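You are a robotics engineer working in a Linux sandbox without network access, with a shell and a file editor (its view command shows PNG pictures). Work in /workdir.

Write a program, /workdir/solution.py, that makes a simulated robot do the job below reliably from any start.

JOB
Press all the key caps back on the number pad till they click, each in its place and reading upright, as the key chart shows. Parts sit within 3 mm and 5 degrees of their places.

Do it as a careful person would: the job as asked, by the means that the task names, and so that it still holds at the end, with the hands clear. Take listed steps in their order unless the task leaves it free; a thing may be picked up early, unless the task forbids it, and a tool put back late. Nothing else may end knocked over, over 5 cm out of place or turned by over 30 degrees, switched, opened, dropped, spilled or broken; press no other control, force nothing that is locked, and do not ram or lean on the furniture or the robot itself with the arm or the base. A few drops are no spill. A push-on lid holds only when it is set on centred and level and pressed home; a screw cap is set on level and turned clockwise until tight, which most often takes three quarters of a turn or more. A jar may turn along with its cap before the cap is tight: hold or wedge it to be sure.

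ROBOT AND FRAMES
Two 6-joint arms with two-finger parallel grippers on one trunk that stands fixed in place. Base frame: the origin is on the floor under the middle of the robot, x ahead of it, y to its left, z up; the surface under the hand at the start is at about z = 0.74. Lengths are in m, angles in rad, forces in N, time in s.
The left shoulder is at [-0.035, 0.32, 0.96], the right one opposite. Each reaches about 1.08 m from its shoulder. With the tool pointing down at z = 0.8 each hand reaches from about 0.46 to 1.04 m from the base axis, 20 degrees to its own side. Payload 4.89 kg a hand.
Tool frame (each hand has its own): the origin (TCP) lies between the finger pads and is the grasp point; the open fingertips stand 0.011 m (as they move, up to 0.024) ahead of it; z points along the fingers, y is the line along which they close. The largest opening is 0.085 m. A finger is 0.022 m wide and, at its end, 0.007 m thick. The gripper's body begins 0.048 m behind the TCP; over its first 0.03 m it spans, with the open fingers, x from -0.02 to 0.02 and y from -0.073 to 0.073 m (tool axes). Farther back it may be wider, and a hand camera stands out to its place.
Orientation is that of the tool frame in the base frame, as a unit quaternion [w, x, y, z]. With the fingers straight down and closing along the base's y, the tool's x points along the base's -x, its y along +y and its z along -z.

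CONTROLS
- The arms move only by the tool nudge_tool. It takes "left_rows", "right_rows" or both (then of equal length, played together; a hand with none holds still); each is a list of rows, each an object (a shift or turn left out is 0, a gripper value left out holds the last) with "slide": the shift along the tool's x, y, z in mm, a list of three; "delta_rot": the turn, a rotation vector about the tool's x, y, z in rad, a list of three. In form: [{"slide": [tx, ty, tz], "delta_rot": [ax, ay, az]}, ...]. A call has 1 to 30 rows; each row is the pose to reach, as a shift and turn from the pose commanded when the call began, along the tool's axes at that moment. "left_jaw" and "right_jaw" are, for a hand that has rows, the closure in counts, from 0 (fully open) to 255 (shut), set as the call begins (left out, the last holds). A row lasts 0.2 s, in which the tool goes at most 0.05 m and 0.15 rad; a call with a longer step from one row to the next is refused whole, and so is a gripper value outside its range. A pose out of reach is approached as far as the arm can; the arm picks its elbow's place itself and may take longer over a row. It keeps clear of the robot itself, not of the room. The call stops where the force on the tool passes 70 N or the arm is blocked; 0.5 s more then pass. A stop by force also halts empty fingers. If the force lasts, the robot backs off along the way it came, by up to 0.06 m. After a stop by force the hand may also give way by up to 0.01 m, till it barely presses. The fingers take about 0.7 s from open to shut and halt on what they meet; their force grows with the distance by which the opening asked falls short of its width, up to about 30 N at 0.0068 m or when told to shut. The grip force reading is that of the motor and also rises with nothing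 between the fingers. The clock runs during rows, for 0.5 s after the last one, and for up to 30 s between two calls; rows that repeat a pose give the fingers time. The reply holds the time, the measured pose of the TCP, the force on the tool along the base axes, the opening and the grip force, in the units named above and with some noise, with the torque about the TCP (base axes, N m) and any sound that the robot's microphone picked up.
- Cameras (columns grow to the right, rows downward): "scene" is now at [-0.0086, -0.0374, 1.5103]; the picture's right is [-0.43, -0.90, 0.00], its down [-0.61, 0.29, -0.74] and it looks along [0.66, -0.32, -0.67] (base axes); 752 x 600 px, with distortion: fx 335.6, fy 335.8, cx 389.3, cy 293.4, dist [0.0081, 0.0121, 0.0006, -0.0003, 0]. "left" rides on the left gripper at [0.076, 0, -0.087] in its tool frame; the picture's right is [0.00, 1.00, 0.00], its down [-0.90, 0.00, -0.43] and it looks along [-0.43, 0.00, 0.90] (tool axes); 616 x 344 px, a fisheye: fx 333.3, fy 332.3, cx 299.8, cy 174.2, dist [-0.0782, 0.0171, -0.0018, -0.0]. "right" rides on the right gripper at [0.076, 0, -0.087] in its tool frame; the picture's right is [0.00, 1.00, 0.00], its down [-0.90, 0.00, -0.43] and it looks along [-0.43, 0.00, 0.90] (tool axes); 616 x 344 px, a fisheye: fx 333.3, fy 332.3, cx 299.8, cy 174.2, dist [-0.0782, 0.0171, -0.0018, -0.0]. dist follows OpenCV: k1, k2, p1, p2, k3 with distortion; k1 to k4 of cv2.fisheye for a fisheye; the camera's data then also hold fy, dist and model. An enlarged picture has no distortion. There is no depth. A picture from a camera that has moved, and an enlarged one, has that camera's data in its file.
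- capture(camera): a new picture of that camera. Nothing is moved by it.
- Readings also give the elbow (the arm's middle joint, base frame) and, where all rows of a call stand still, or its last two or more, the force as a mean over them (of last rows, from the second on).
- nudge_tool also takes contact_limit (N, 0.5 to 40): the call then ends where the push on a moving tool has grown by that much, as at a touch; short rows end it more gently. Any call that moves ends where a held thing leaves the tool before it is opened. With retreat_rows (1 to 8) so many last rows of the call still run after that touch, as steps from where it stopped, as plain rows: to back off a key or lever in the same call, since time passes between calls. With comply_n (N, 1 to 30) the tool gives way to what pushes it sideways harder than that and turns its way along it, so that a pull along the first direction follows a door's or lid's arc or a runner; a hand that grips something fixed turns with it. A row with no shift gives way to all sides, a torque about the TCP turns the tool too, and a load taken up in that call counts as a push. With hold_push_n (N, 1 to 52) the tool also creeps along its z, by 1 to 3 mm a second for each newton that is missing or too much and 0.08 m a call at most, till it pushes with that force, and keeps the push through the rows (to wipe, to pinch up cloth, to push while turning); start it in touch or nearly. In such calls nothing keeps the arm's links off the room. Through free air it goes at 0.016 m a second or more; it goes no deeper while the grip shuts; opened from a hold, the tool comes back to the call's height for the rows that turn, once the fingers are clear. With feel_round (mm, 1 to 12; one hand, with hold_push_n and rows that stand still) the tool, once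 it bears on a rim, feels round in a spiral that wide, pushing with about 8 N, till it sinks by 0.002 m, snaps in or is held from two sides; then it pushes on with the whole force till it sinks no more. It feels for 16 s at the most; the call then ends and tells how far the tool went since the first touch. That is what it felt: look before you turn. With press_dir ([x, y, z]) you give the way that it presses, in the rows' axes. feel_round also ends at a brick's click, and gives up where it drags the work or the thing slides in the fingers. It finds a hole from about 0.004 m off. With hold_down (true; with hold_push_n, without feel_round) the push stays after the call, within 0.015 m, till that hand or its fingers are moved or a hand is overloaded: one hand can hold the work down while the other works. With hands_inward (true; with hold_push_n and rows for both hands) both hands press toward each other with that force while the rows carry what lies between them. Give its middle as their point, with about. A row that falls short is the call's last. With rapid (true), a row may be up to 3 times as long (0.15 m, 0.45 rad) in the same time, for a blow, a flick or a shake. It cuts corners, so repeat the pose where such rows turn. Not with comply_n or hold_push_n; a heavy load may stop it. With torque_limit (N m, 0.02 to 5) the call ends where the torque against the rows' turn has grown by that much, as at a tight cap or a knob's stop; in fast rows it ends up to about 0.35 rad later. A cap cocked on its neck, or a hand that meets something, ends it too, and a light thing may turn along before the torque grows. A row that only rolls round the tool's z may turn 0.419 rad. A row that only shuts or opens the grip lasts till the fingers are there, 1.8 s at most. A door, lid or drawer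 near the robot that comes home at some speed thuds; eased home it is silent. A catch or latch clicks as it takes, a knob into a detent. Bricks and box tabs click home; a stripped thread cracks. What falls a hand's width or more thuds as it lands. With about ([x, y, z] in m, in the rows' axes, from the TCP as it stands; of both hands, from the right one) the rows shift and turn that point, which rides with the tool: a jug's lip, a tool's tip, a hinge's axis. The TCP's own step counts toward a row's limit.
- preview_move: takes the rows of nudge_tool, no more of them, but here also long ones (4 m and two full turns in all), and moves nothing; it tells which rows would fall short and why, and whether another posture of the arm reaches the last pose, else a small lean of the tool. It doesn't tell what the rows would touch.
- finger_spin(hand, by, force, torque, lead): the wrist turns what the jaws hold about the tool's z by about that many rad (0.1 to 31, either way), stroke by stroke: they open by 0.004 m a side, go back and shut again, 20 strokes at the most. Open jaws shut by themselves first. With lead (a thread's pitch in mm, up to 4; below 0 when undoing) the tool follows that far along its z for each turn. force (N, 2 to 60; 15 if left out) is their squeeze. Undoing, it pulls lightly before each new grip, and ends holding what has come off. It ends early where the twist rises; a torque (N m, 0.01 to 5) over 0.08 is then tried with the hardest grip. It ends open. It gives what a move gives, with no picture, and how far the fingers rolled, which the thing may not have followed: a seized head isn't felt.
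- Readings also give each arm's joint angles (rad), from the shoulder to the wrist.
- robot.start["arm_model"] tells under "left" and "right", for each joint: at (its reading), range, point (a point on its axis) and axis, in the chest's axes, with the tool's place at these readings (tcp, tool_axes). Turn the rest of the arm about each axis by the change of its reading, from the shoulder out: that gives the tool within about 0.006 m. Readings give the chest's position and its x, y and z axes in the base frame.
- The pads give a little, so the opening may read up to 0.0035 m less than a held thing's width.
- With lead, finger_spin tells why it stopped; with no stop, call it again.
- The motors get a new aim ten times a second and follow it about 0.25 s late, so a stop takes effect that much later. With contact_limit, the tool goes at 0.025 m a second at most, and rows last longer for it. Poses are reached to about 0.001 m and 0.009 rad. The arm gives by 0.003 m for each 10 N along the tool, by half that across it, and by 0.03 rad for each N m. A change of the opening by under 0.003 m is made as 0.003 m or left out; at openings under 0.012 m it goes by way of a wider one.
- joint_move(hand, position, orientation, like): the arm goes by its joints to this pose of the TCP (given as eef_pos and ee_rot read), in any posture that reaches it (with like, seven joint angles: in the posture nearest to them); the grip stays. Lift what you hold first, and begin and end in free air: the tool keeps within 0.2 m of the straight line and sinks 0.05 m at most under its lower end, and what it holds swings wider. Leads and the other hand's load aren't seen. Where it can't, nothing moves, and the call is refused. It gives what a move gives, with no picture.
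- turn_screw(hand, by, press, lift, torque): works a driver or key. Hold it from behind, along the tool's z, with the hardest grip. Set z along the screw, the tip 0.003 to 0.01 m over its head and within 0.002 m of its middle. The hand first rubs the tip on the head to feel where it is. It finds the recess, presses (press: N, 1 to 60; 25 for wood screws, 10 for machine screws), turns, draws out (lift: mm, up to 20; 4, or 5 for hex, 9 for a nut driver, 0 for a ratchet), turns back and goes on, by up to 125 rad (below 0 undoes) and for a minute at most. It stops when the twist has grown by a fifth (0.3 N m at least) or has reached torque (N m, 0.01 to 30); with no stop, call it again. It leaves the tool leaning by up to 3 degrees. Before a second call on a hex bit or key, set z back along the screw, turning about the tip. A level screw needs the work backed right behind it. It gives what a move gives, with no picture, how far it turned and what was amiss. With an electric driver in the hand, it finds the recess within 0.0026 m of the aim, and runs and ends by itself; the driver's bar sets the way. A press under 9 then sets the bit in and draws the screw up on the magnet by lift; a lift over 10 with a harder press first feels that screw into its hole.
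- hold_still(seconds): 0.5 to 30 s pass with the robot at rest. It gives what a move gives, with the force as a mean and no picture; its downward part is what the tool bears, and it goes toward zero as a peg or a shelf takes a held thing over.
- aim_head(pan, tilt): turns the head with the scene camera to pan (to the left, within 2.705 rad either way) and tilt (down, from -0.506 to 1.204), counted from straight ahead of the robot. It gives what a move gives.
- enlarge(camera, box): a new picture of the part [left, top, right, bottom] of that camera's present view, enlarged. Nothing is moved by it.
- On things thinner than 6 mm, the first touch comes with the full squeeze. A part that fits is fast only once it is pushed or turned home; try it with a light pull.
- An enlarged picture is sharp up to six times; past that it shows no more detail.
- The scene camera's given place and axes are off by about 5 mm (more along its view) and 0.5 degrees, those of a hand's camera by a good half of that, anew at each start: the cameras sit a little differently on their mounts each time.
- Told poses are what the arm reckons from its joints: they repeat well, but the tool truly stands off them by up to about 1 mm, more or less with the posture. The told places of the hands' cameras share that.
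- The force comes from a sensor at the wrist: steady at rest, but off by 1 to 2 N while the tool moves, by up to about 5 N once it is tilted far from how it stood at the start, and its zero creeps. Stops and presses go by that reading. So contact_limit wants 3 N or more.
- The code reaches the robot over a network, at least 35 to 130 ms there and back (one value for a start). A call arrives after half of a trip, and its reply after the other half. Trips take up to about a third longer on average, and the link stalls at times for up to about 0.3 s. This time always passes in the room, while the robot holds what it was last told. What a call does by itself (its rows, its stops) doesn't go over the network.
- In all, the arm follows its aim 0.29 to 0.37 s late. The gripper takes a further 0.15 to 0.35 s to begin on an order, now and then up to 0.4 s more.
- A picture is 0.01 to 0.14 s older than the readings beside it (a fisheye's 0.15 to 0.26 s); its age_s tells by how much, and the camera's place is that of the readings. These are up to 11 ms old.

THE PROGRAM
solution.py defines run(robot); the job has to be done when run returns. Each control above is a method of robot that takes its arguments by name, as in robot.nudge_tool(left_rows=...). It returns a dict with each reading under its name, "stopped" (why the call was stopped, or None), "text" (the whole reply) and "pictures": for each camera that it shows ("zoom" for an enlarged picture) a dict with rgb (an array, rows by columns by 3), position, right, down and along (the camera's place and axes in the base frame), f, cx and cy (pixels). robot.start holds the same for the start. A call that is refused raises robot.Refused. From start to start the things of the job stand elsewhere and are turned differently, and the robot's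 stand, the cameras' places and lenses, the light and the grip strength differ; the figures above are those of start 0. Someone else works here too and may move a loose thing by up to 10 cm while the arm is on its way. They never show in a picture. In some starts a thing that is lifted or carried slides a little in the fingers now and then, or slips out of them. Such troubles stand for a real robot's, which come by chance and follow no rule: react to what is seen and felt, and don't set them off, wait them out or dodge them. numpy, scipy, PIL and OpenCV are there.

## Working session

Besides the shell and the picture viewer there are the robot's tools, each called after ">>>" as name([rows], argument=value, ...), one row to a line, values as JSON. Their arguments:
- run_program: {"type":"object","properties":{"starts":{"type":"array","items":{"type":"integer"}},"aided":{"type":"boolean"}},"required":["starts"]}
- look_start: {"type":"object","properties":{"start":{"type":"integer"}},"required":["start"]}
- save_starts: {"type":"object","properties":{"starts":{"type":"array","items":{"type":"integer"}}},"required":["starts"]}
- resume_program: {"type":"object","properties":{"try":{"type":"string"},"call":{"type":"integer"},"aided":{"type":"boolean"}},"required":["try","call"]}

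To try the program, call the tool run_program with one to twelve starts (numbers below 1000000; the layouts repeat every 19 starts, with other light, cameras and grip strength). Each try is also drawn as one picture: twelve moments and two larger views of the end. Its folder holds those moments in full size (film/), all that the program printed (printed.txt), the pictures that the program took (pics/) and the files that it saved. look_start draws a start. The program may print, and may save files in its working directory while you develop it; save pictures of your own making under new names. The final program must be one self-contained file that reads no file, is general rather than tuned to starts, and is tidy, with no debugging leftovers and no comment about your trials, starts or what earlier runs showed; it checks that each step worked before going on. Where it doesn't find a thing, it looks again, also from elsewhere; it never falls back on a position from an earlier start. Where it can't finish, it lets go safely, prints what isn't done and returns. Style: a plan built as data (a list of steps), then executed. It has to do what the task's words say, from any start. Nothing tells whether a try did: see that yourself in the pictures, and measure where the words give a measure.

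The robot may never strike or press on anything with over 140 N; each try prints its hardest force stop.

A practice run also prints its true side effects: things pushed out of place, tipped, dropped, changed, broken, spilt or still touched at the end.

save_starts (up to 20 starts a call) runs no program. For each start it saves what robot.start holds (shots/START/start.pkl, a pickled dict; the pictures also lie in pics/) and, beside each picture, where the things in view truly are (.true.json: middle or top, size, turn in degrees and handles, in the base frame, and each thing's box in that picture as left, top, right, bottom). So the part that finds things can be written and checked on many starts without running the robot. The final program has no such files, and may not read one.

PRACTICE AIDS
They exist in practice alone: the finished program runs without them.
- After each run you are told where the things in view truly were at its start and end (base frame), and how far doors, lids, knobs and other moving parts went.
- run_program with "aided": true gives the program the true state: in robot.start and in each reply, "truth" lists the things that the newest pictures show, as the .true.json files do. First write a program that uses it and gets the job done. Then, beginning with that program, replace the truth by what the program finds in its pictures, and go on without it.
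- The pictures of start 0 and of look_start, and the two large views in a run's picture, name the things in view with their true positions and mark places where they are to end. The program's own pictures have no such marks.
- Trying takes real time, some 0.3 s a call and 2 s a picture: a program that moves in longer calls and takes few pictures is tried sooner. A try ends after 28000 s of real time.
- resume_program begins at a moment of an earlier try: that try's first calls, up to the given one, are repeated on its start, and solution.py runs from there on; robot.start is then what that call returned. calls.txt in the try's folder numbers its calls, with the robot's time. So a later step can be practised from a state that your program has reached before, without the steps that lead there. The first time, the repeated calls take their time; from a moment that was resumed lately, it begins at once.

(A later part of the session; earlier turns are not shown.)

```bash
cd /workdir; wc -l dev/src.py dev/tail.py; ls runs | tail -30
```

```text
 1108 dev/src.py
   88 dev/tail.py
 1196 total
002_start1
003_start0
004_start0
005_start0
006_start0
007_start0
008_start0
009_start1
009_start11
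009_start13
009_start16
009_start2
009_start7
010_start0
011_start0
011_start1
011_start2
011_start7
012_start0
013_start1
013_start11
013_start13
013_start7
014_start103
014_start104
014_start105
014_start106
```

```bash
cd /workdir; sed -n 1,420p dev/src.py
```

```text
"""Press the loose key caps back on the number pad, as the key chart shows.

The signs are read off the chart.  The right hand finds the pad and the caps,
takes each cap by its upper edge (no finger fits between seated caps), sets it
on its stem, lets go and presses it home with the shut fingertips.  A cap that
has moved or fallen is looked for, stood on its foot again and taken anew.
"""
from collections import namedtuple

import cv2
import numpy as np
from numpy.lib.stride_tricks import sliding_window_view
from scipy.ndimage import map_coordinates
from scipy.optimize import least_squares
from scipy.spatial import cKDTree
from scipy.spatial.transform import Rotation

MM = 0.001
UP = np.array([0.0, 0.0, 1.0])

# The keys by column and row, on the pad as on the chart.
KEYS = {
    "num lock": (0, 0), "slash": (1, 0), "star": (2, 0), "minus": (3, 0),
    "seven": (0, 1), "eight": (1, 1), "nine": (2, 1), "plus": (3, 1.5),
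    "four": (0, 2), "five": (1, 2), "six": (2, 2),
    "one": (0, 3), "two": (1, 3), "three": (2, 3), "enter": (3, 3.5),
    "zero": (0.5, 4), "dot": (2, 4),
}

# Sizes of the parts.  The x axis of a cap or the pad points to the top of its signs.
KEY_PITCH = 19.05 * MM
STEMS = np.array([(2 - row, 1.5 - col, 0) for col, row in KEYS.values()]) * KEY_PITCH
CAP_HEIGHT = 12 * MM
CAP_TAPER = 1.4 * MM          # the top is this much smaller than the foot, on each side
SOCKET = 9 * MM               # width of the funnel under a cap
BODY_SIZE = np.array([128, 92]) * MM
BODY_MIDDLE = np.array([4, 0, 0]) * MM
BODY_TOP = 16 * MM            # heights over the table
STEM_MIDDLE = 23.8 * MM
STEM_TOP = 26.7 * MM
SEATED_TOP = 33 * MM
SWITCH = ((14 * MM, 21 * MM), (4.5 * MM, STEM_TOP))     # width and top of housing and stem
CLICK_TRAVEL = 1.2 * MM       # a cap rests this much higher till it is pressed home

# The hand.
TIP = 23.7 * MM               # fingertips ahead of the TCP, once they are nearly shut
FINGER = (22 * MM, 8 * MM)    # width and thickness
WIDE = 85 * MM
PLAY = 3.5 * MM               # between an open finger and the cap
EDGE_GRIP, FIRM_GRIP = 3 * MM, 7 * MM
TIPPING = 1.12                # the hand leans this far to tip a cap over
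GIVE = 0.5 * MM               # per newton, along the tool
TRAVEL = 72 * MM              # heights of the TCP over the table
SURVEY = 0.31
TABLE_GUESS = 0.74

# The parts of the table that are looked over, from the pad.
TILES = [(x, y, 0) for x in (0, -0.17, -0.34, 0.14) for y in (0, 0.19, -0.19, 0.38, -0.38)]

# Signs are compared as maps of ink.
PIXEL = 0.155 * MM
PLAN_PIXEL = 0.6 * MM
CHART_SIZE, CHART_FIRST, CHART_PITCH = (460, 620), (72.5, 134.5), 105
SIGN_SIDE = 45
SIGN_GRID = np.array([(22 - i, 22 - j, 0) for i in range(SIGN_SIDE) for j in range(SIGN_SIDE)]) * 2 * PIXEL
GOOD_SIGN, GOOD_SHAPE = 0.9, 0.45

Sign = namedtuple("Sign", "light ink")
Cap = namedtuple("Cap", "name top axes match")
Grip = namedtuple("Grip", "place yaw width depth")


class Trouble(Exception):
    """A step did not work."""


class Lost(Trouble):
    """A cap is nowhere to be seen."""


# ---------------------------------------------------------------- geometry

def turn(rotvec):
    return Rotation.from_rotvec(rotvec).as_matrix()


def level(yaw):
    return turn([0, 0, yaw])


def tool_axes(yaw, lean=0.0):
    """Fingers down, the camera looking toward yaw; lean swings the camera up."""
    return level(yaw) @ np.diag([-1.0, 1.0, -1.0]) @ turn([0, lean, 0])


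def wrap(angle):
    return (angle + np.pi) % (2 * np.pi) - np.pi


def heading(axes):
    return np.arctan2(axes[1, 0], axes[0, 0])


def tilt(axes):
    return np.arccos(np.clip(axes[2, 2], -1, 1))


def at_height(point, z):
    return np.array([point[0], point[1], z])


def apart(a, b):
    return np.hypot(a[0] - b[0], a[1] - b[1])


def foot_size(name):
    """A cap's foot along its x and y; a key between two rows or columns spans both."""
    col, row = KEYS[name]
    return 18 * MM + 2 * KEY_PITCH * np.array([row % 1, col % 1])


def solid(top, axes, size, height=0.0, taper=0.0):
    """Points that fill a block, given the middle of its top and the size of its foot."""
    x, y, z = (np.linspace(0, 1, int(np.ceil(side / (2.5 * MM))) + 1) for side in (*size, height))
    grid = np.stack(np.meshgrid(x - 0.5, y - 0.5, z), -1).reshape(-1, 3)
    sides = size - 2 * taper * (1 - grid[:, 2:])
    return top + np.c_[grid[:, :2] * sides, -grid[:, 2] * height] @ axes.T


def cap_points(cap):
    return solid(cap.top, cap.axes, foot_size(cap.name), CAP_HEIGHT, CAP_TAPER)


def under_fingers(points, grip):
    """Which of the points lie in the way of the fingers as they come down and shut."""
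    local = np.abs((points - grip.place) @ level(grip.yaw))
    return (local[:, 0] < FINGER[0] / 2 + MM) & (local[:, 1] < grip.width / 2 + PLAY + FINGER[1])


def grip_on(points, obstacles, yaw, shift, depth):
    """The grip on these points that goes this deep, or as deep as the obstacles allow."""
    local = points @ level(yaw)
    middle = (local.min(0) + local.max(0)) / 2 + [shift, 0, 0]
    top = local[np.abs(local[:, 0] - middle[0]) < FINGER[0] / 2, 2].max()
    grip = Grip(level(yaw) @ middle, yaw, np.ptp(local[:, 1]), depth)
    tips = max(top - depth, obstacles[under_fingers(obstacles, grip), 2].max(initial=0) + 0.4 * MM)
    return grip._replace(place=at_height(grip.place, tips + TIP), depth=top - tips)


def tipping(foot_up):
    """The lean of the hand that brings a held cap most nearly upright, and the tilt that is left."""
    leans = np.linspace(0, TIPPING, 15)
    ups = [(tool_axes(0, lean) @ foot_up)[2] for lean in leans]
    if ups[0] < -0.8:
        return TIPPING, np.arccos(ups[-1])
    return leans[np.argmax(ups)], np.arccos(min(max(ups), 1))


# ---------------------------------------------------------------- pictures

class View:
    """A picture without distortion, with its camera's place and axes."""

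    def __init__(self, rgb, f, centre, place, axes):
        self.rgb, self.f, self.centre = rgb, f, np.array(centre)
        self.place, self.axes = place, axes
        self.seen = None

    def project(self, points):
        q = (np.asarray(points) - self.place) @ self.axes
        return self.centre + self.f * q[..., :2] / q[..., 2:]

    def on_level(self, pixels, z):
        flat = (np.asarray(pixels, float) - self.centre) / self.f
        ray = np.concatenate([flat, np.ones_like(flat[..., :1])], -1) @ self.axes.T
        return self.place + ray * (z - self.place[2]) / ray[..., 2:]

    def facing(self, point, half, pixel=PIXEL, plane=np.eye(3)):
        """The plane through the point as if seen squarely, its x axis up."""
        n = int(half / pixel)
        axes = plane @ np.array([[0, -1, 0], [-1, 0, 0], [0, 0, -1.0]])
        q = (point - self.place) @ axes
        f = q[2] / pixel
        centre = n - f * q[:2] / q[2]
        mine, new = (np.array([[k, 0, c[0]], [0, k, c[1]], [0, 0, 1]])
                     for k, c in ((self.f, self.centre), (f, centre)))
        warp = mine @ self.axes.T @ axes @ np.linalg.inv(new)
        shrink = self.f * pixel / np.linalg.norm(q)
        source = cv2.GaussianBlur(self.rgb, (0, 0), 0.4 * max(shrink, 1))
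        how = dict(dsize=(2 * n + 1, 2 * n + 1), flags=cv2.INTER_LINEAR | cv2.WARP_INVERSE_MAP)
        view = View(cv2.warpPerspective(source, warp, borderMode=cv2.BORDER_REPLICATE, **how),
                    f, centre, self.place, axes)
        view.seen = cv2.warpPerspective(np.ones(source.shape[:2], np.float32), warp, **how) > 0.99
        return view

    def mask(self, points, margin):
        """The pixels that the hull of these points covers."""
        hull = cv2.convexHull(np.round(self.project(points)).astype(np.int32))
        return cv2.dilate(cv2.fillConvexPoly(np.zeros(self.rgb.shape[:2], np.uint8), hull, 1), disc(margin)) > 0


def disc(size):
    return cv2.getStructuringElement(cv2.MORPH_ELLIPSE, (size, size))


def channels(rgb):
    return cv2.GaussianBlur(rgb.astype(np.float32), (0, 0), 0.9).transpose(2, 0, 1)


def ink_map(rgb, light):
    """How far thin strokes stand out from their ground, whatever the shading."""
    r, g, b = channels(rgb)
    grey = 0.5 * r + 0.4 * g + 0.1 * b + 4
    if light:
        ink = 1 - cv2.morphologyEx(grey, cv2.MORPH_OPEN, disc(19)) / grey
    else:
        ink = 1 - grey / cv2.morphologyEx(grey, cv2.MORPH_CLOSE, disc(19))
    return cv2.GaussianBlur(ink, (0, 0), 1.2)


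def orange_patches(rgb):
    """Masks of the orange patches, the largest first."""
    r, g, b = channels(rgb)
    orange = (r > 1.55 * g) & (r < 3.2 * g) & (g > 1.35 * b) & (r > 50)
    _, labels, stats, _ = cv2.connectedComponentsWithStats(orange.astype(np.uint8))
    order = 1 + np.argsort(-stats[1:, cv2.CC_STAT_AREA])
    return [labels == k for k in order[:5] if stats[k, cv2.CC_STAT_AREA] >= 30]


def panel_corners(rgb, enter):
    """Corners of the chart's dark panel round this Enter key, clockwise from top left."""
    grey = channels(rgb).mean(0)
    reach = int(np.sqrt(enter.sum()))
    near = cv2.dilate(enter.astype(np.uint8), np.ones((reach, reach), np.uint8)) > 0
    dark = (grey < np.mean(np.percentile(grey[near], [12, 90]))) | enter
    dark = cv2.morphologyEx(dark.astype(np.uint8), cv2.MORPH_CLOSE, disc(3))
    parts = cv2.connectedComponents(dark, connectivity=4)[1]
    panel = (parts == np.bincount(parts[enter]).argmax()).astype(np.uint8)
    if panel[[0, -1]].any() or panel[:, [0, -1]].any():
        return None
    rim = max(cv2.findContours(panel, cv2.RETR_EXTERNAL, cv2.CHAIN_APPROX_NONE)[0], key=len)
    quad = cv2.approxPolyDP(cv2.convexHull(rim), 0.03 * len(rim), True)[:, 0].astype(float)
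    if len(quad) != 4 or not 10 < cv2.contourArea(rim) / enter.sum() < 25:
        return None
    rim, sides = rim[:, 0].astype(float), []
    for a, b in zip(quad, np.roll(quad, -1, 0)):
        along = (rim - a) @ (b - a) / ((b - a) @ (b - a))
        off = np.linalg.norm(rim - a - along[:, None] * (b - a), axis=1) / np.linalg.norm(b - a)
        straight = rim[(np.abs(along - 0.5) < 0.35) & (off < 0.08)]
        if len(straight) < 20:
            return None
        dx, dy, x, y = cv2.fitLine(straight, cv2.DIST_HUBER, 0, 0.01, 0.01).ravel()
        sides.append(np.cross([x, y, 1], [x + dx, y + dy, 1]))
    corners = np.cross(np.roll(sides, 1, 0), sides)
    corners = corners[:, :2] / corners[:, 2:]
    middle = np.argwhere(enter).mean(0)[::-1]
    return np.roll(corners, 2 - np.linalg.norm(corners - middle, axis=1).argmin(), 0)


def chart_signs(rgb):
    """The sign of each key, if the picture shows the whole chart."""
    w, h = CHART_SIZE
    for enter in orange_patches(rgb):
        corners = panel_corners(rgb, enter)
        if corners is None:
            continue
        warp = cv2.getPerspectiveTransform(np.float32(corners), np.float32([[0, 0], [w, 0], [w, h], [0, h]]))
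        flat = cv2.warpPerspective(rgb, warp, CHART_SIZE, flags=cv2.INTER_CUBIC)
        signs = {}
        for name, cell in KEYS.items():
            middle = np.array(CHART_FIRST) + CHART_PITCH * np.array(cell)
            key = cv2.getRectSubPix(flat, (2 * SIGN_SIDE - 1,) * 2, tuple(middle))
            low, ground, high = np.percentile(key[..., 0], [1, 50, 99])
            light = bool(high - ground > ground - low)
            signs[name] = Sign(light, ink_map(key, light)[::2, ::2])
        bars = [sign.ink[27:, 12:33].mean(1).max() for sign in signs.values()]
        if min(bars) > 0.2:
            return signs
    return None


def normalised(ink):
    ink = ink.ravel() - ink.mean()
    return ink / max(np.linalg.norm(ink), 2.0)


def ink_reader(view, light, top, axes):
    """A function giving the ink that a cap's top shows in a pose near this one."""
    flat = view.facing(top, 15 * MM, plane=axes)
    ink = ink_map(flat.rgb, light).astype(float)
    return lambda p, r: map_coordinates(ink, flat.project(p + SIGN_GRID @ r.T).T[::-1], order=1, mode="nearest")


def fit_sign(view, sign, cap):
    """Refine a cap's pose within the plane of its top."""
    read, wanted = ink_reader(view, sign.light, cap.top, cap.axes), normalised(sign.ink)

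    def pose(x):
        return cap.top + cap.axes[:, :2] @ x[:2] * MM, cap.axes @ level(0.1 * x[2])

    def misfit(x):
        return normalised(read(*pose(x))) - wanted

    def slopes(x):
        return np.array([(misfit(x + e) - misfit(x - e)) / 0.1 for e in 0.05 * np.eye(3)]).T

    x = least_squares(misfit, np.zeros(3), slopes, max_nfev=25, ftol=1e-4, xtol=1e-4).x
    return Cap(cap.name, *pose(x), float(normalised(read(*pose(x))) @ wanted))


def rough_matches(view, signs, point, reach, plane=np.eye(3)):
    """For each sign, its best place and turn within reach of the point; the best first."""
    flat = view.facing(point, reach + 11 * MM, plane=plane)
    best = {name: Cap(name, point, plane, -1.0) for name in signs}
    for light in {sign.light for sign in signs.values()}:
        ink = cv2.GaussianBlur((ink_map(flat.rgb, light) * flat.seen)[::2, ::2], (0, 0), 0.8)
        middle = (len(ink) - 1) / 2
        box = (SIGN_SIDE, SIGN_SIDE)
        for degrees in range(0, 360, 10):
            warp = cv2.getRotationMatrix2D((middle, middle), -degrees, 1)
            turned = cv2.warpAffine(ink, warp, ink.shape)
            inked = cv2.blur(turned * turned, box)[22:-22, 22:-22] > 0.003
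            for name, sign in signs.items():
                if sign.light == light:
                    scores = cv2.matchTemplate(turned, sign.ink, cv2.TM_CCOEFF_NORMED) * inked
                    _, score, _, (u, v) = cv2.minMaxLoc(scores)
                    if score > best[name].match:
                        axes = plane @ level(np.radians(degrees))
                        shift = np.array([middle - v - 22, middle - u - 22, 0]) * 2 * PIXEL
                        best[name] = Cap(name, point + axes @ shift, axes, score)
    return sorted(best.values(), key=lambda cap: -cap.match)


def identify(view, signs, point, reach=6 * MM):
    """The upright cap whose top lies at this point, or None."""
    fits = [fit_sign(view, signs[cap.name], cap) for cap in rough_matches(view, signs, point, reach)[:4]]
    best = max(fits, key=lambda cap: cap.match)
    return best if best.match > GOOD_SIGN else None


def clutter(view, point, half):
    """A plan view round the point, and its pixels that are not bare table."""
    flat = view.facing(point, half, PLAN_PIXEL)
    r, g, b = np.log(channels(flat.rgb) + 8)
    both = np.dstack([g, 2 * (r - b)])
    edges = np.hypot(cv2.Sobel(both, -1, 1, 0), cv2.Sobel(both, -1, 0, 1)).max(2) > 0.28
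    return flat, cv2.morphologyEx((edges | ~flat.seen).astype(np.uint8), cv2.MORPH_CLOSE, disc(9))


def lumps(view, point):
    """Where things of a cap's size lie free on the table."""
    flat, busy = clutter(view, point, 0.2)
    found = []
    for rim in cv2.findContours(busy, cv2.RETR_LIST, cv2.CHAIN_APPROX_SIMPLE)[0]:
        middle, size, _ = cv2.minAreaRect(rim)
        short, long = np.sort(size) * PLAN_PIXEL / MM
        if cv2.contourArea(rim, True) < 0 and 10 < short < 32 and 14 < long < 52:
            found.append(flat.on_level(middle, point[2]))
    return found


def changes(before, view, point, known):
    """Where something other than the known caps has come to lie since the earlier view."""
    flat, busy = clutter(view, point, 0.2)
    earlier = before.facing(point, 0.2, PLAN_PIXEL)
    now, then = (np.log(channels(v.rgb) + 15).transpose(1, 2, 0) for v in (flat, earlier))
    both = cv2.erode((flat.seen & earlier.seen).astype(np.uint8), disc(21)) > 0
    if not both.any():
        return []
    now -= np.median((now - then)[both], axis=0)
    off = np.maximum(now - cv2.dilate(then, disc(5)), cv2.erode(then, disc(5)) - now).max(2)
    new = (off > 0.07) & (busy > 0) & both
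    for cap in known:
        new &= ~flat.mask(cap_points(cap), 7)
    weight = cv2.GaussianBlur(new.astype(np.float32), (0, 0), 12)
    peaks = np.argwhere((weight == cv2.dilate(weight, disc(41))) & (weight > 0.1))
    return list(flat.on_level(peaks[np.argsort(-weight[tuple(peaks.T)])][:4, ::-1], point[2]))


def find_stems(view, z):
    """Pad middle and yaw, with the keys and pixels of the red stems that agree; or None."""
    r, g, b = channels(view.rgb)
    red = (r - np.maximum(g, b) > 15) & (r > 1.8 * g)
    _, _, stats, pixels = cv2.connectedComponentsWithStats(red.astype(np.uint8))
    spots = view.on_level(pixels, z)
    area = stats[:, 4] * (np.linalg.norm(spots - view.place, axis=1) / view.f / MM) ** 2
    whole = (stats[:, :2].min(1) > 0) & ((stats[:, :2] + stats[:, 2:4]).max(1) < len(red))
    keep = whole & (area > 10) & (area < 60)
    pixels, spots = pixels[keep], spots[keep]
    steps = (spots[:, None] - spots[None]).reshape(-1, 3)
    steps = steps[np.abs(np.linalg.norm(steps, axis=1) - KEY_PITCH) < 1.5 * MM]
    if len(steps) < 16:
        return None
    grain = np.angle(np.exp(4j * np.arctan2(steps[:, 1], steps[:, 0])).sum()) / 4
    best = None
    for yaw in wrap(grain + np.arange(4) * np.pi / 2):
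        grid = STEMS @ level(yaw).T
        for middle in (spots[:, None] - grid[None]).reshape(-1, 3):
            gaps = np.linalg.norm(spots[:, None] - (grid + middle)[None], axis=2)
            hit = gaps.min(1) < 3.5 * MM
            if best is None or hit.sum() > len(best[2]):
                best = middle, yaw, gaps.argmin(1)[hit], pixels[hit]
    return best if len(best[2]) >= 15 else None


# ---------------------------------------------------------------- caps that lie anyhow

class Shape:
    """A cap's edges and plain faces as sample points round its middle."""

    def __init__(self, name):
        half = foot_size(name) / 2
        ring = np.array([(1, 1), (-1, 1), (-1, -1), (1, -1)])
        foot, top, mouth = (np.c_[ring * size, np.full(4, z * CAP_HEIGHT)]
                            for size, z in ((half, -0.5), (half - CAP_TAPER, 0.5), (SOCKET / 2, -0.5)))
        sides = np.cross(np.roll(foot, -1, 0) - foot, top - foot)
        self.normals = np.r_[sides / np.linalg.norm(sides, axis=1)[:, None], [UP, -UP]]
        edges, plain = [], []
        for i in range(4):
            j = (i + 1) % 4
```

```bash
cd /workdir; sed -n 420,780p dev/src.py
```

```text
            j = (i + 1) % 4
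            for a, b, faces in ((foot[i], foot[j], (i, 5)), (top[i], top[j], (i, 4)),
                                (foot[j], top[j], (i, j)), (mouth[i], mouth[j], (5, 5))):
                n = round(np.linalg.norm(b - a) / (4 * MM))
                edges += [(a + (b - a) * (k + 0.5) / n, (b - a) / n, faces) for k in range(n)]
            for s in (0.15, 0.38, 0.62, 0.85):
                low, high, inner = (r[i] + s * (r[j] - r[i]) for r in (foot, top, mouth))
                plain += [(0.7 * low + 0.3 * high, i), (0.3 * low + 0.7 * high, i), ((low + inner) / 2, 5)]
        self.points, self.steps, self.faces = map(np.array, zip(*edges))
        self.plain, self.plain_faces = map(np.array, zip(*plain))


class EdgeView:
    """How strong a picture's edges are round a point, in each of 12 directions."""

    def __init__(self, view, point):
        sight = (view.place - point) / np.linalg.norm(view.place - point)
        plane = Rotation.align_vectors([sight], [UP])[0].as_matrix()
        self.view = view.facing(point, 65 * MM, 0.25 * MM, plane)
        r, g, b = np.log(channels(self.view.rgb) + 15)
        both = np.dstack([(r + g + b) / 3, 0.7 * (r - b)])
        inside = cv2.erode(self.view.seen.astype(np.uint8), disc(7))[..., None]
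        dx, dy = (cv2.Sobel(both, -1, *d) * inside for d in ((1, 0), (0, 1)))
        maps = []
        for angle in np.arange(12) * np.pi / 12:
            c, s = np.cos(angle), np.sin(angle)
            across, along = np.linalg.norm(c * dy - s * dx, axis=2), np.linalg.norm(c * dx + s * dy, axis=2)
            maps.append(np.maximum(across - 2 * along - 0.02, 0))
        maps = np.float32(maps)
        self.edges = maps / (maps + 0.08)
        self.rough = self.edges.max(0)
        self.near = {}

    def within(self, pixels):
        if pixels not in self.near:
            self.near[pixels] = np.array([cv2.GaussianBlur(cv2.dilate(m, disc(2 * pixels + 1)), (0, 0), 0.5 + 0.4 * pixels)
                                          for m in self.edges])
        return self.near[pixels]

    def outline(self, shape, middles, axes):
        """For each pose: pixels, directions and weights of the edge samples, and which faces show."""
        local = np.einsum("nij,ni->nj", axes, self.view.place - middles)
        shows = local @ shape.normals.T > 12 * MM
        turned = axes.transpose(0, 2, 1)
        points = middles[:, None] + shape.points @ turned
        pixels = self.view.project(points)
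        steps = self.view.project(points + shape.steps @ turned) - pixels
        directions = np.round(np.arctan2(steps[..., 1], steps[..., 0]) * 12 / np.pi).astype(int) % 12
        weights = shows[:, shape.faces].any(2) * np.hypot(steps[..., 0], steps[..., 1])
        return pixels, directions, weights / weights.sum(1, keepdims=True), shows

    def cell(self, pixels):
        return tuple(np.clip(np.round(pixels).astype(int), 0, len(self.rough) - 1).T[::-1].transpose(0, 2, 1))

    def agreement(self, shape, middles, axes, slack):
        pixels, directions, weights, shows = self.outline(shape, middles, axes)
        found = (self.within(slack)[(directions, *self.cell(pixels))] * weights).sum(1)
        plain = self.view.project(middles[:, None] + shape.plain @ axes.transpose(0, 2, 1))
        counted = shows[:, shape.plain_faces]
        return found - 0.5 * (self.rough[self.cell(plain)] * counted).sum(1) / counted.sum(1).clip(6)

    def sweep(self, shape, point, axes, middles):
        """The agreement, roughly, of every one of these turns at every one of these places."""
        pixels, directions, weights, _ = self.outline(shape, np.tile(point, (len(axes), 1)), axes)
        shifts = np.round((self.view.project(middles) - self.view.project(point)) / 5).astype(int)
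        reach = np.abs(shifts).max()
        coarse = np.pad(self.within(4)[:, ::5, ::5], ((0, 0), (reach, reach), (reach, reach)))
        windows = sliding_window_view(coarse, (2 * reach + 1,) * 2, axis=(1, 2))
        rows, cols = self.cell(pixels / 5)
        total = np.zeros((len(axes), *windows.shape[-2:]), np.float32)
        for k, weight in enumerate(weights.T.astype(np.float32)):
            total += weight[:, None, None] * windows[directions[:, k], rows[:, k], cols[:, k]]
        return total[:, shifts[:, 1] + reach, shifts[:, 0] + reach]


def fit_shape(views, name, point, middles):
    """The cap, lying in any way, that best fits the edges in all the views."""
    shape, views = Shape(name), [EdgeView(view, point) for view in views]
    axes = Rotation.random(3000, random_state=0).as_matrix()
    scores = sum(view.sweep(shape, point, axes, middles) for view in views)
    keep = np.argsort(-scores.max(1))[:200]
    middles, axes = middles[scores.argmax(1)[keep]], axes[keep]
    random = np.random.default_rng(0)
    for slack, count, rounds in ((3, 200, 25), (2, 60, 40), (1, 20, 80), (0, 8, 150)):
        middles, axes, scores = middles[:count], axes[:count], np.full(count, -9.0)
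        for k in range(rounds):
            size = (slack + 0.5) * random.uniform(0.1, 1, (count, 1)) * (k > 0)
            tried = (middles + random.normal(0, 0.25 * MM, (count, 3)) * size,
                     axes @ turn(random.normal(0, 0.03, (count, 3)) * size))
            new = np.mean([view.agreement(shape, *tried, slack) for view in views], 0)
            better = new > scores
            middles[better], axes[better], scores[better] = tried[0][better], tried[1][better], new[better]
        order = np.argsort(-scores)
        middles, axes, scores = middles[order], axes[order], scores[order]
    return Cap(name, middles[0] + axes[0][:, 2] * CAP_HEIGHT / 2, axes[0], scores[0])


# ---------------------------------------------------------------- the hand

class Hand:
    """One arm, moved by poses in the base frame, and its camera."""

    def __init__(self, robot, side):
        self.robot, self.side, self.reply = robot, side, robot.start
        self.aim, self.aim_axes = self.place, self.axes      # the commanded pose, as reckoned here
        self.yaw, self.lean = heading(self.axes @ tool_axes(0)), 0.0
        self.base = np.array(robot.start["arm_model"][side]["point"][0])
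        self.lens = robot.start["pictures"][side]
        seen_axes = np.array([self.lens[k] for k in ("right", "down", "along")]).T
        self.mount = self.axes.T @ (self.lens["position"] - self.place)
        self.mount_axes = Rotation.from_matrix(self.axes.T @ seen_axes).as_matrix()

    @property
    def place(self):
        return np.array(self.reply[self.side + "_eef_pos"])

    @property
    def axes(self):
        w, x, y, z = self.reply[self.side + "_ee_rot"]
        return Rotation.from_quat([x, y, z, w]).as_matrix()

    @property
    def gap(self):
        return self.reply[self.side + "_finger_gap"]

    def go(self, place, yaw=None, lean=0.0, gap=None, step=0.035, rest=1, touch=None):
        """Move in a straight line; False if the move was stopped on the way."""
        place, yaw = np.array(place, float), self.yaw if yaw is None else yaw
        shift, swing = place - self.aim, np.array([yaw - self.yaw, lean - self.lean])
        n = int(max(1, np.ceil(np.linalg.norm(shift) / step), np.ceil(np.linalg.norm(swing) / 0.13)))
        if n + rest > 30:
            half = self.yaw + swing[0] / 2, self.lean + swing[1] / 2
            return (self.go(self.aim + shift / 2, *half, gap, step, 0, touch)
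                    and self.go(place, yaw, lean, gap, step, rest, touch))
        rows = []
        for t in np.minimum(np.arange(1, n + rest + 1) / n, 1):
            axes = tool_axes(self.yaw + t * swing[0], self.lean + t * swing[1])
            rows.append({"slide": (self.aim_axes.T @ shift * t / MM).tolist(),
                         "delta_rot": Rotation.from_matrix(self.aim_axes.T @ axes).as_rotvec().tolist()})
        order = {self.side + "_rows": rows}
        if gap is not None:
            order[self.side + "_jaw"] = int(np.clip(round(255 * (1 - gap / WIDE)), 0, 255))
        if touch is not None:
            order["contact_limit"] = touch
        self.reply = self.robot.nudge_tool(**order)
        self.aim, self.aim_axes, self.yaw, self.lean = place, tool_axes(yaw, lean), yaw, lean
        pushing = abs(self.reply[self.side + "_ft_force"][2]) > 4
        if self.reply["stopped"] or (not pushing and np.linalg.norm(self.place - place) > 4 * MM):
            self.aim, self.aim_axes = self.place, self.axes
            midway = yaw - swing[0] / 2
            self.yaw = midway + wrap(np.arctan2(-self.axes[0, 1], self.axes[1, 1]) - midway)
            self.lean = np.arctan2(self.axes[2, 0], -self.axes[2, 2])
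            return False
        if not pushing:
            self.aim = place + 0.2 * (self.place - place)
            lag = Rotation.from_matrix(self.aim_axes.T @ self.axes).as_rotvec()
            self.aim_axes = self.aim_axes @ turn(0.1 * lag)
        return True

    def set_gap(self, gap):
        self.go(self.aim, lean=self.lean, gap=gap, rest=2)

    def rise(self, z, gap=None):
        return self.go(at_height(self.aim, max(z, self.aim[2])), lean=self.lean, gap=gap, step=0.02, rest=0)

    def settle(self, target, across, along):
        """Correct the pose till it is this close, sideways and in height: the joints stick."""
        for _ in range(5):
            miss = target - self.place
            if np.hypot(miss[0], miss[1]) < across and abs(miss[2]) < along:
                return
            if not self.go(self.aim + 0.6 * miss, rest=0, touch=5):
                return

    def to_tool(self, cap):
        return cap._replace(top=(cap.top - self.place) @ self.axes, axes=self.axes.T @ cap.axes)

    def from_tool(self, cap):
        return cap._replace(top=self.place + self.axes @ cap.top, axes=self.axes @ cap.axes)

    def within_reach(self, place):
        out = at_height(place - self.base, 0)
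        radius = np.linalg.norm(out)
        return place + out * (np.clip(radius, 0.27, 0.8 if place[2] > 0.9 else 0.9) / radius - 1)

    def look(self, point, half):
        """An enlarged picture of what lies within half of the point."""
        place, axes, lens = self.place + self.axes @ self.mount, self.axes @ self.mount_axes, self.lens
        q = (point - place) @ axes
        angle = np.arctan2(np.hypot(q[0], q[1]), q[2])
        bent = angle * np.polyval([*lens["dist"][::-1], 1], angle ** 2)
        middle = np.array([lens["cx"], lens["cy"]]) + lens["f"] * bent * q[:2] / max(np.hypot(q[0], q[1]), 1e-9)
        size = np.array(lens["rgb"].shape[1::-1])
        side = min(lens["f"] * np.arctan(half / np.linalg.norm(q)), size.min() / 2)
        middle = np.clip(middle, side, size - side)
        box = [int(v) for v in (*(middle - side), *(middle + side))]
        zoom = self.robot.enlarge(camera=self.side, box=box)["pictures"]["zoom"]
        return View(zoom["rgb"], zoom["f"], (zoom["cx"], zoom["cy"]), place, axes)

    def station(self, point, z, yaw=0.0, slant=0.25):
        """Where the TCP stands when the camera looks down on the point at this slant."""
        camera = tool_axes(yaw) @ self.mount
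        back = (z + camera[2] - point[2]) * np.tan(slant) * level(yaw)[:, 0]
        return self.within_reach(at_height(point - camera - back, z))


# ---------------------------------------------------------------- the job

class Job:
    def __init__(self, robot):
        self.robot = robot
        self.hand = Hand(robot, "right")
        self.table = TABLE_GUESS
        self.signs = None
        self.pad = self.pad_yaw = None
        self.loose = {}          # name: Cap, upright on the table where it was last seen
        self.seated = set()
        self.earlier = {}        # tile: a view of it, and the caps that were seated then
        self.holding = None      # the cap in the fingers as it lay, and the grip that took it
        self.bad_grips = []

    # ---- places

    def on_table(self, point, height=0.0):
        return at_height(point, self.table + height)

    def home(self, name):
        """The cap as it stands once it is pressed home."""
        axes = level(self.pad_yaw)
        return Cap(name, self.on_table(self.pad + axes @ STEMS[list(KEYS).index(name)], SEATED_TOP), axes, 1.0)

    def over_pad(self, points):
        return (np.abs((points - self.pad) @ level(self.pad_yaw) - BODY_MIDDLE)[..., :2] < BODY_SIZE / 2).all(-1)

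    def solids(self):
        """Points that fill the pad's body and the known caps."""
        axes = level(self.pad_yaw)
        body = solid(self.on_table(self.pad + axes @ BODY_MIDDLE, BODY_TOP), axes, BODY_SIZE, BODY_TOP)
        return np.concatenate([body, *map(cap_points, [*self.loose.values(), *map(self.home, self.seated)])])

    def switches(self):
        return np.concatenate([solid(self.on_table(cap.top, top), cap.axes, np.full(2, width))
                               for cap in map(self.home, KEYS) for width, top in SWITCH])

    def travel(self, place, yaw=0.0, gap=None):
        """Go there without sweeping low over anything; False if the hand was stopped."""
        hand = self.hand
        high = max(place[2], hand.aim[2], self.table + TRAVEL)
        if hand.aim[2] < high - 5 * MM and not hand.rise(high):
            return False
        if high - place[2] > 5 * MM and not hand.go(at_height(place, high), yaw, gap=gap, rest=0):
            return False
        return hand.go(place, yaw, gap=gap, rest=2)

    def survey_view(self, point):
        """A wide view from high up; the hand stays over the middle of the table."""
        place = self.hand.station(point, self.table + SURVEY)
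        if self.pad is not None:
            place[:2] = self.pad[:2] + np.clip((place - self.pad)[:2], [-0.4, -0.3], [0.1, 0.3])
        self.travel(place, gap=WIDE)
        return self.hand.look(point, 0.15)

    # ---- getting ready

    def clear_left_arm(self):
        left = Hand(self.robot, "left")
        if not left.go(left.base * [1, 1, 0] + [0.38, -0.08, 1.1], 0.0):
            raise Trouble("the left arm did not get out of the way")

    def find_pad(self):
        scene = self.robot.start["pictures"]["scene"]
        middle = scene["position"] + scene["along"] * (self.table - scene["position"][2]) / scene["along"][2]
        for dx, dy in ((0, 0), (0.15, 0), (-0.15, 0), (0, 0.15), (0, -0.15),
                       (0.15, -0.15), (0.15, 0.15), (-0.15, 0.15), (-0.15, -0.15)):
            found = find_stems(self.survey_view(middle + [dx, dy, 0]), self.table + STEM_MIDDLE)
            if found:
                self.pad, self.pad_yaw = found[:2]
                return
        raise Trouble("the number pad was not found")

    def read_chart(self):
        """Read it with the head's camera or, failing that, from over the pad."""
        for side in (None, -0.15, 0.1):
            if side is not None:
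                self.travel(self.on_table(self.pad + [-0.2, side - 0.1, 0], SURVEY))
            rgb = self.robot.capture(camera="scene")["pictures"]["scene"]["rgb"]
            for patch in orange_patches(rgb):
                pixels = np.argwhere(patch)[:, ::-1]
                tall = np.ptp(pixels[:, 1]) + 1
                middle = pixels.mean(0) - 0.9 * tall
                box = np.clip([middle - 2.2 * tall, middle + 2.2 * tall], 0, rgb.shape[1::-1]).astype(int)
                if np.diff(box, axis=0).min() >= 40:
                    zoom = self.robot.enlarge(camera="scene", box=box.ravel().tolist())["pictures"]["zoom"]
                    self.signs = chart_signs(zoom["rgb"])
                    if self.signs:
                        return
        for side in (-0.06, 0.06, -0.18, 0.18):
            self.hand.go(self.on_table(self.pad + [0, side, 0], 0.26), 0.0, lean=-0.7, rest=2)
            self.signs = chart_signs(self.hand.look(self.on_table(self.pad + [0.21, side, 0], 0.09), 0.16).rgb)
            if self.signs:
                return
        raise Trouble("the key chart could not be read")

    def bare_spot(self):
        """A piece of bare table before or right of the pad, with room for the hand to lean."""
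        for room in (32 * MM, 24 * MM):
            for shift in ((-0.14, 0, 0), (-0.1, -0.17, 0), (-0.14, 0.1, 0)):
                point = self.on_table(self.pad + shift)
                flat, busy = clutter(self.survey_view(point), point, 0.12)
                free = cv2.distanceTransform(np.pad(1 - busy, 1), cv2.DIST_L2, 5)[1:-1, 1:-1] * PLAN_PIXEL > room
                spots = flat.on_level(np.argwhere(free)[:, ::-1], self.table)
                x, y, _ = (spots - self.pad).T
                spots = spots[(x < -0.12) | ((y < -0.09) & (x < 0.03))]
                if len(spots):
                    return spots[np.linalg.norm(spots - point, axis=1).argmin()]
        raise Trouble("no bare piece of table was found")

    def feel_table(self):
        """Touch the table, to know its height as the arm reckons it."""
        hand = self.hand
        for _ in range(3):
            spot = self.bare_spot()
            self.travel(spot + (TIP + 20 * MM) * UP, gap=0)
            if hand.go(spot + (TIP + 5 * MM) * UP, step=3 * MM, touch=4):
                touched = not hand.go(spot + (TIP - 8 * MM) * UP, step=0.7 * MM, touch=3)
                if touched and abs(hand.place[2] - TIP - self.table) < 6 * MM:
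                    self.table = hand.place[2] - TIP
                    return
        raise Trouble("the table's height could not be felt")

    def measure_pad(self):
        """Find the pad's pose and the camera's true mount together, from views of the stems."""
        hand, z = self.hand, self.table + STEM_MIDDLE
        self.pad = at_height(self.pad, z)
        shots = []
        for yaw, height, side in ((0, 0.16, 0.07), (0, 0.16, -0.07), (-1.57, 0.14, 0), (-1.57, TRAVEL, 0),
                                  (-0.8, TRAVEL, 0), (0, TRAVEL, 0), (0.8, TRAVEL, 0), (1.57, TRAVEL, 0),
                                  (1.57, 0.14, 0)):
            self.travel(hand.station(self.pad + [0, side, 0], self.table + height, yaw, 0.3), yaw, WIDE)
            view = hand.look(self.pad, 0.065)
            found = find_stems(view, z)
            if found:
                shots.append((view, hand.place, hand.axes, *found[2:]))
                self.pad, self.pad_yaw = found[:2]
        if len(shots) < 6:
            raise Trouble("the pad's stems could not be seen well")

        def unpack(x):
            return (hand.mount + x[:3] * MM, hand.mount_axes @ turn(x[3:6] * 0.002),
                    self.pad + at_height(x[6:8], 0) * MM, self.pad_yaw + x[8] * 0.01)

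        def misfit(x):
            mount, mount_axes, pad, yaw = unpack(x)
            gaps = [0.02 * x[:6]]
            for view, place, axes, keys, pixels in shots:
                view.place, view.axes = place + axes @ mount, axes @ mount_axes
                gaps.append((view.on_level(pixels, z) - pad - STEMS[keys] @ level(yaw).T)[:, :2].ravel() / MM)
            return np.concatenate(gaps)

        fit = least_squares(misfit, np.zeros(9), loss="soft_l1", f_scale=0.3)
        if np.median(np.abs(fit.fun)) > 0.5:
```

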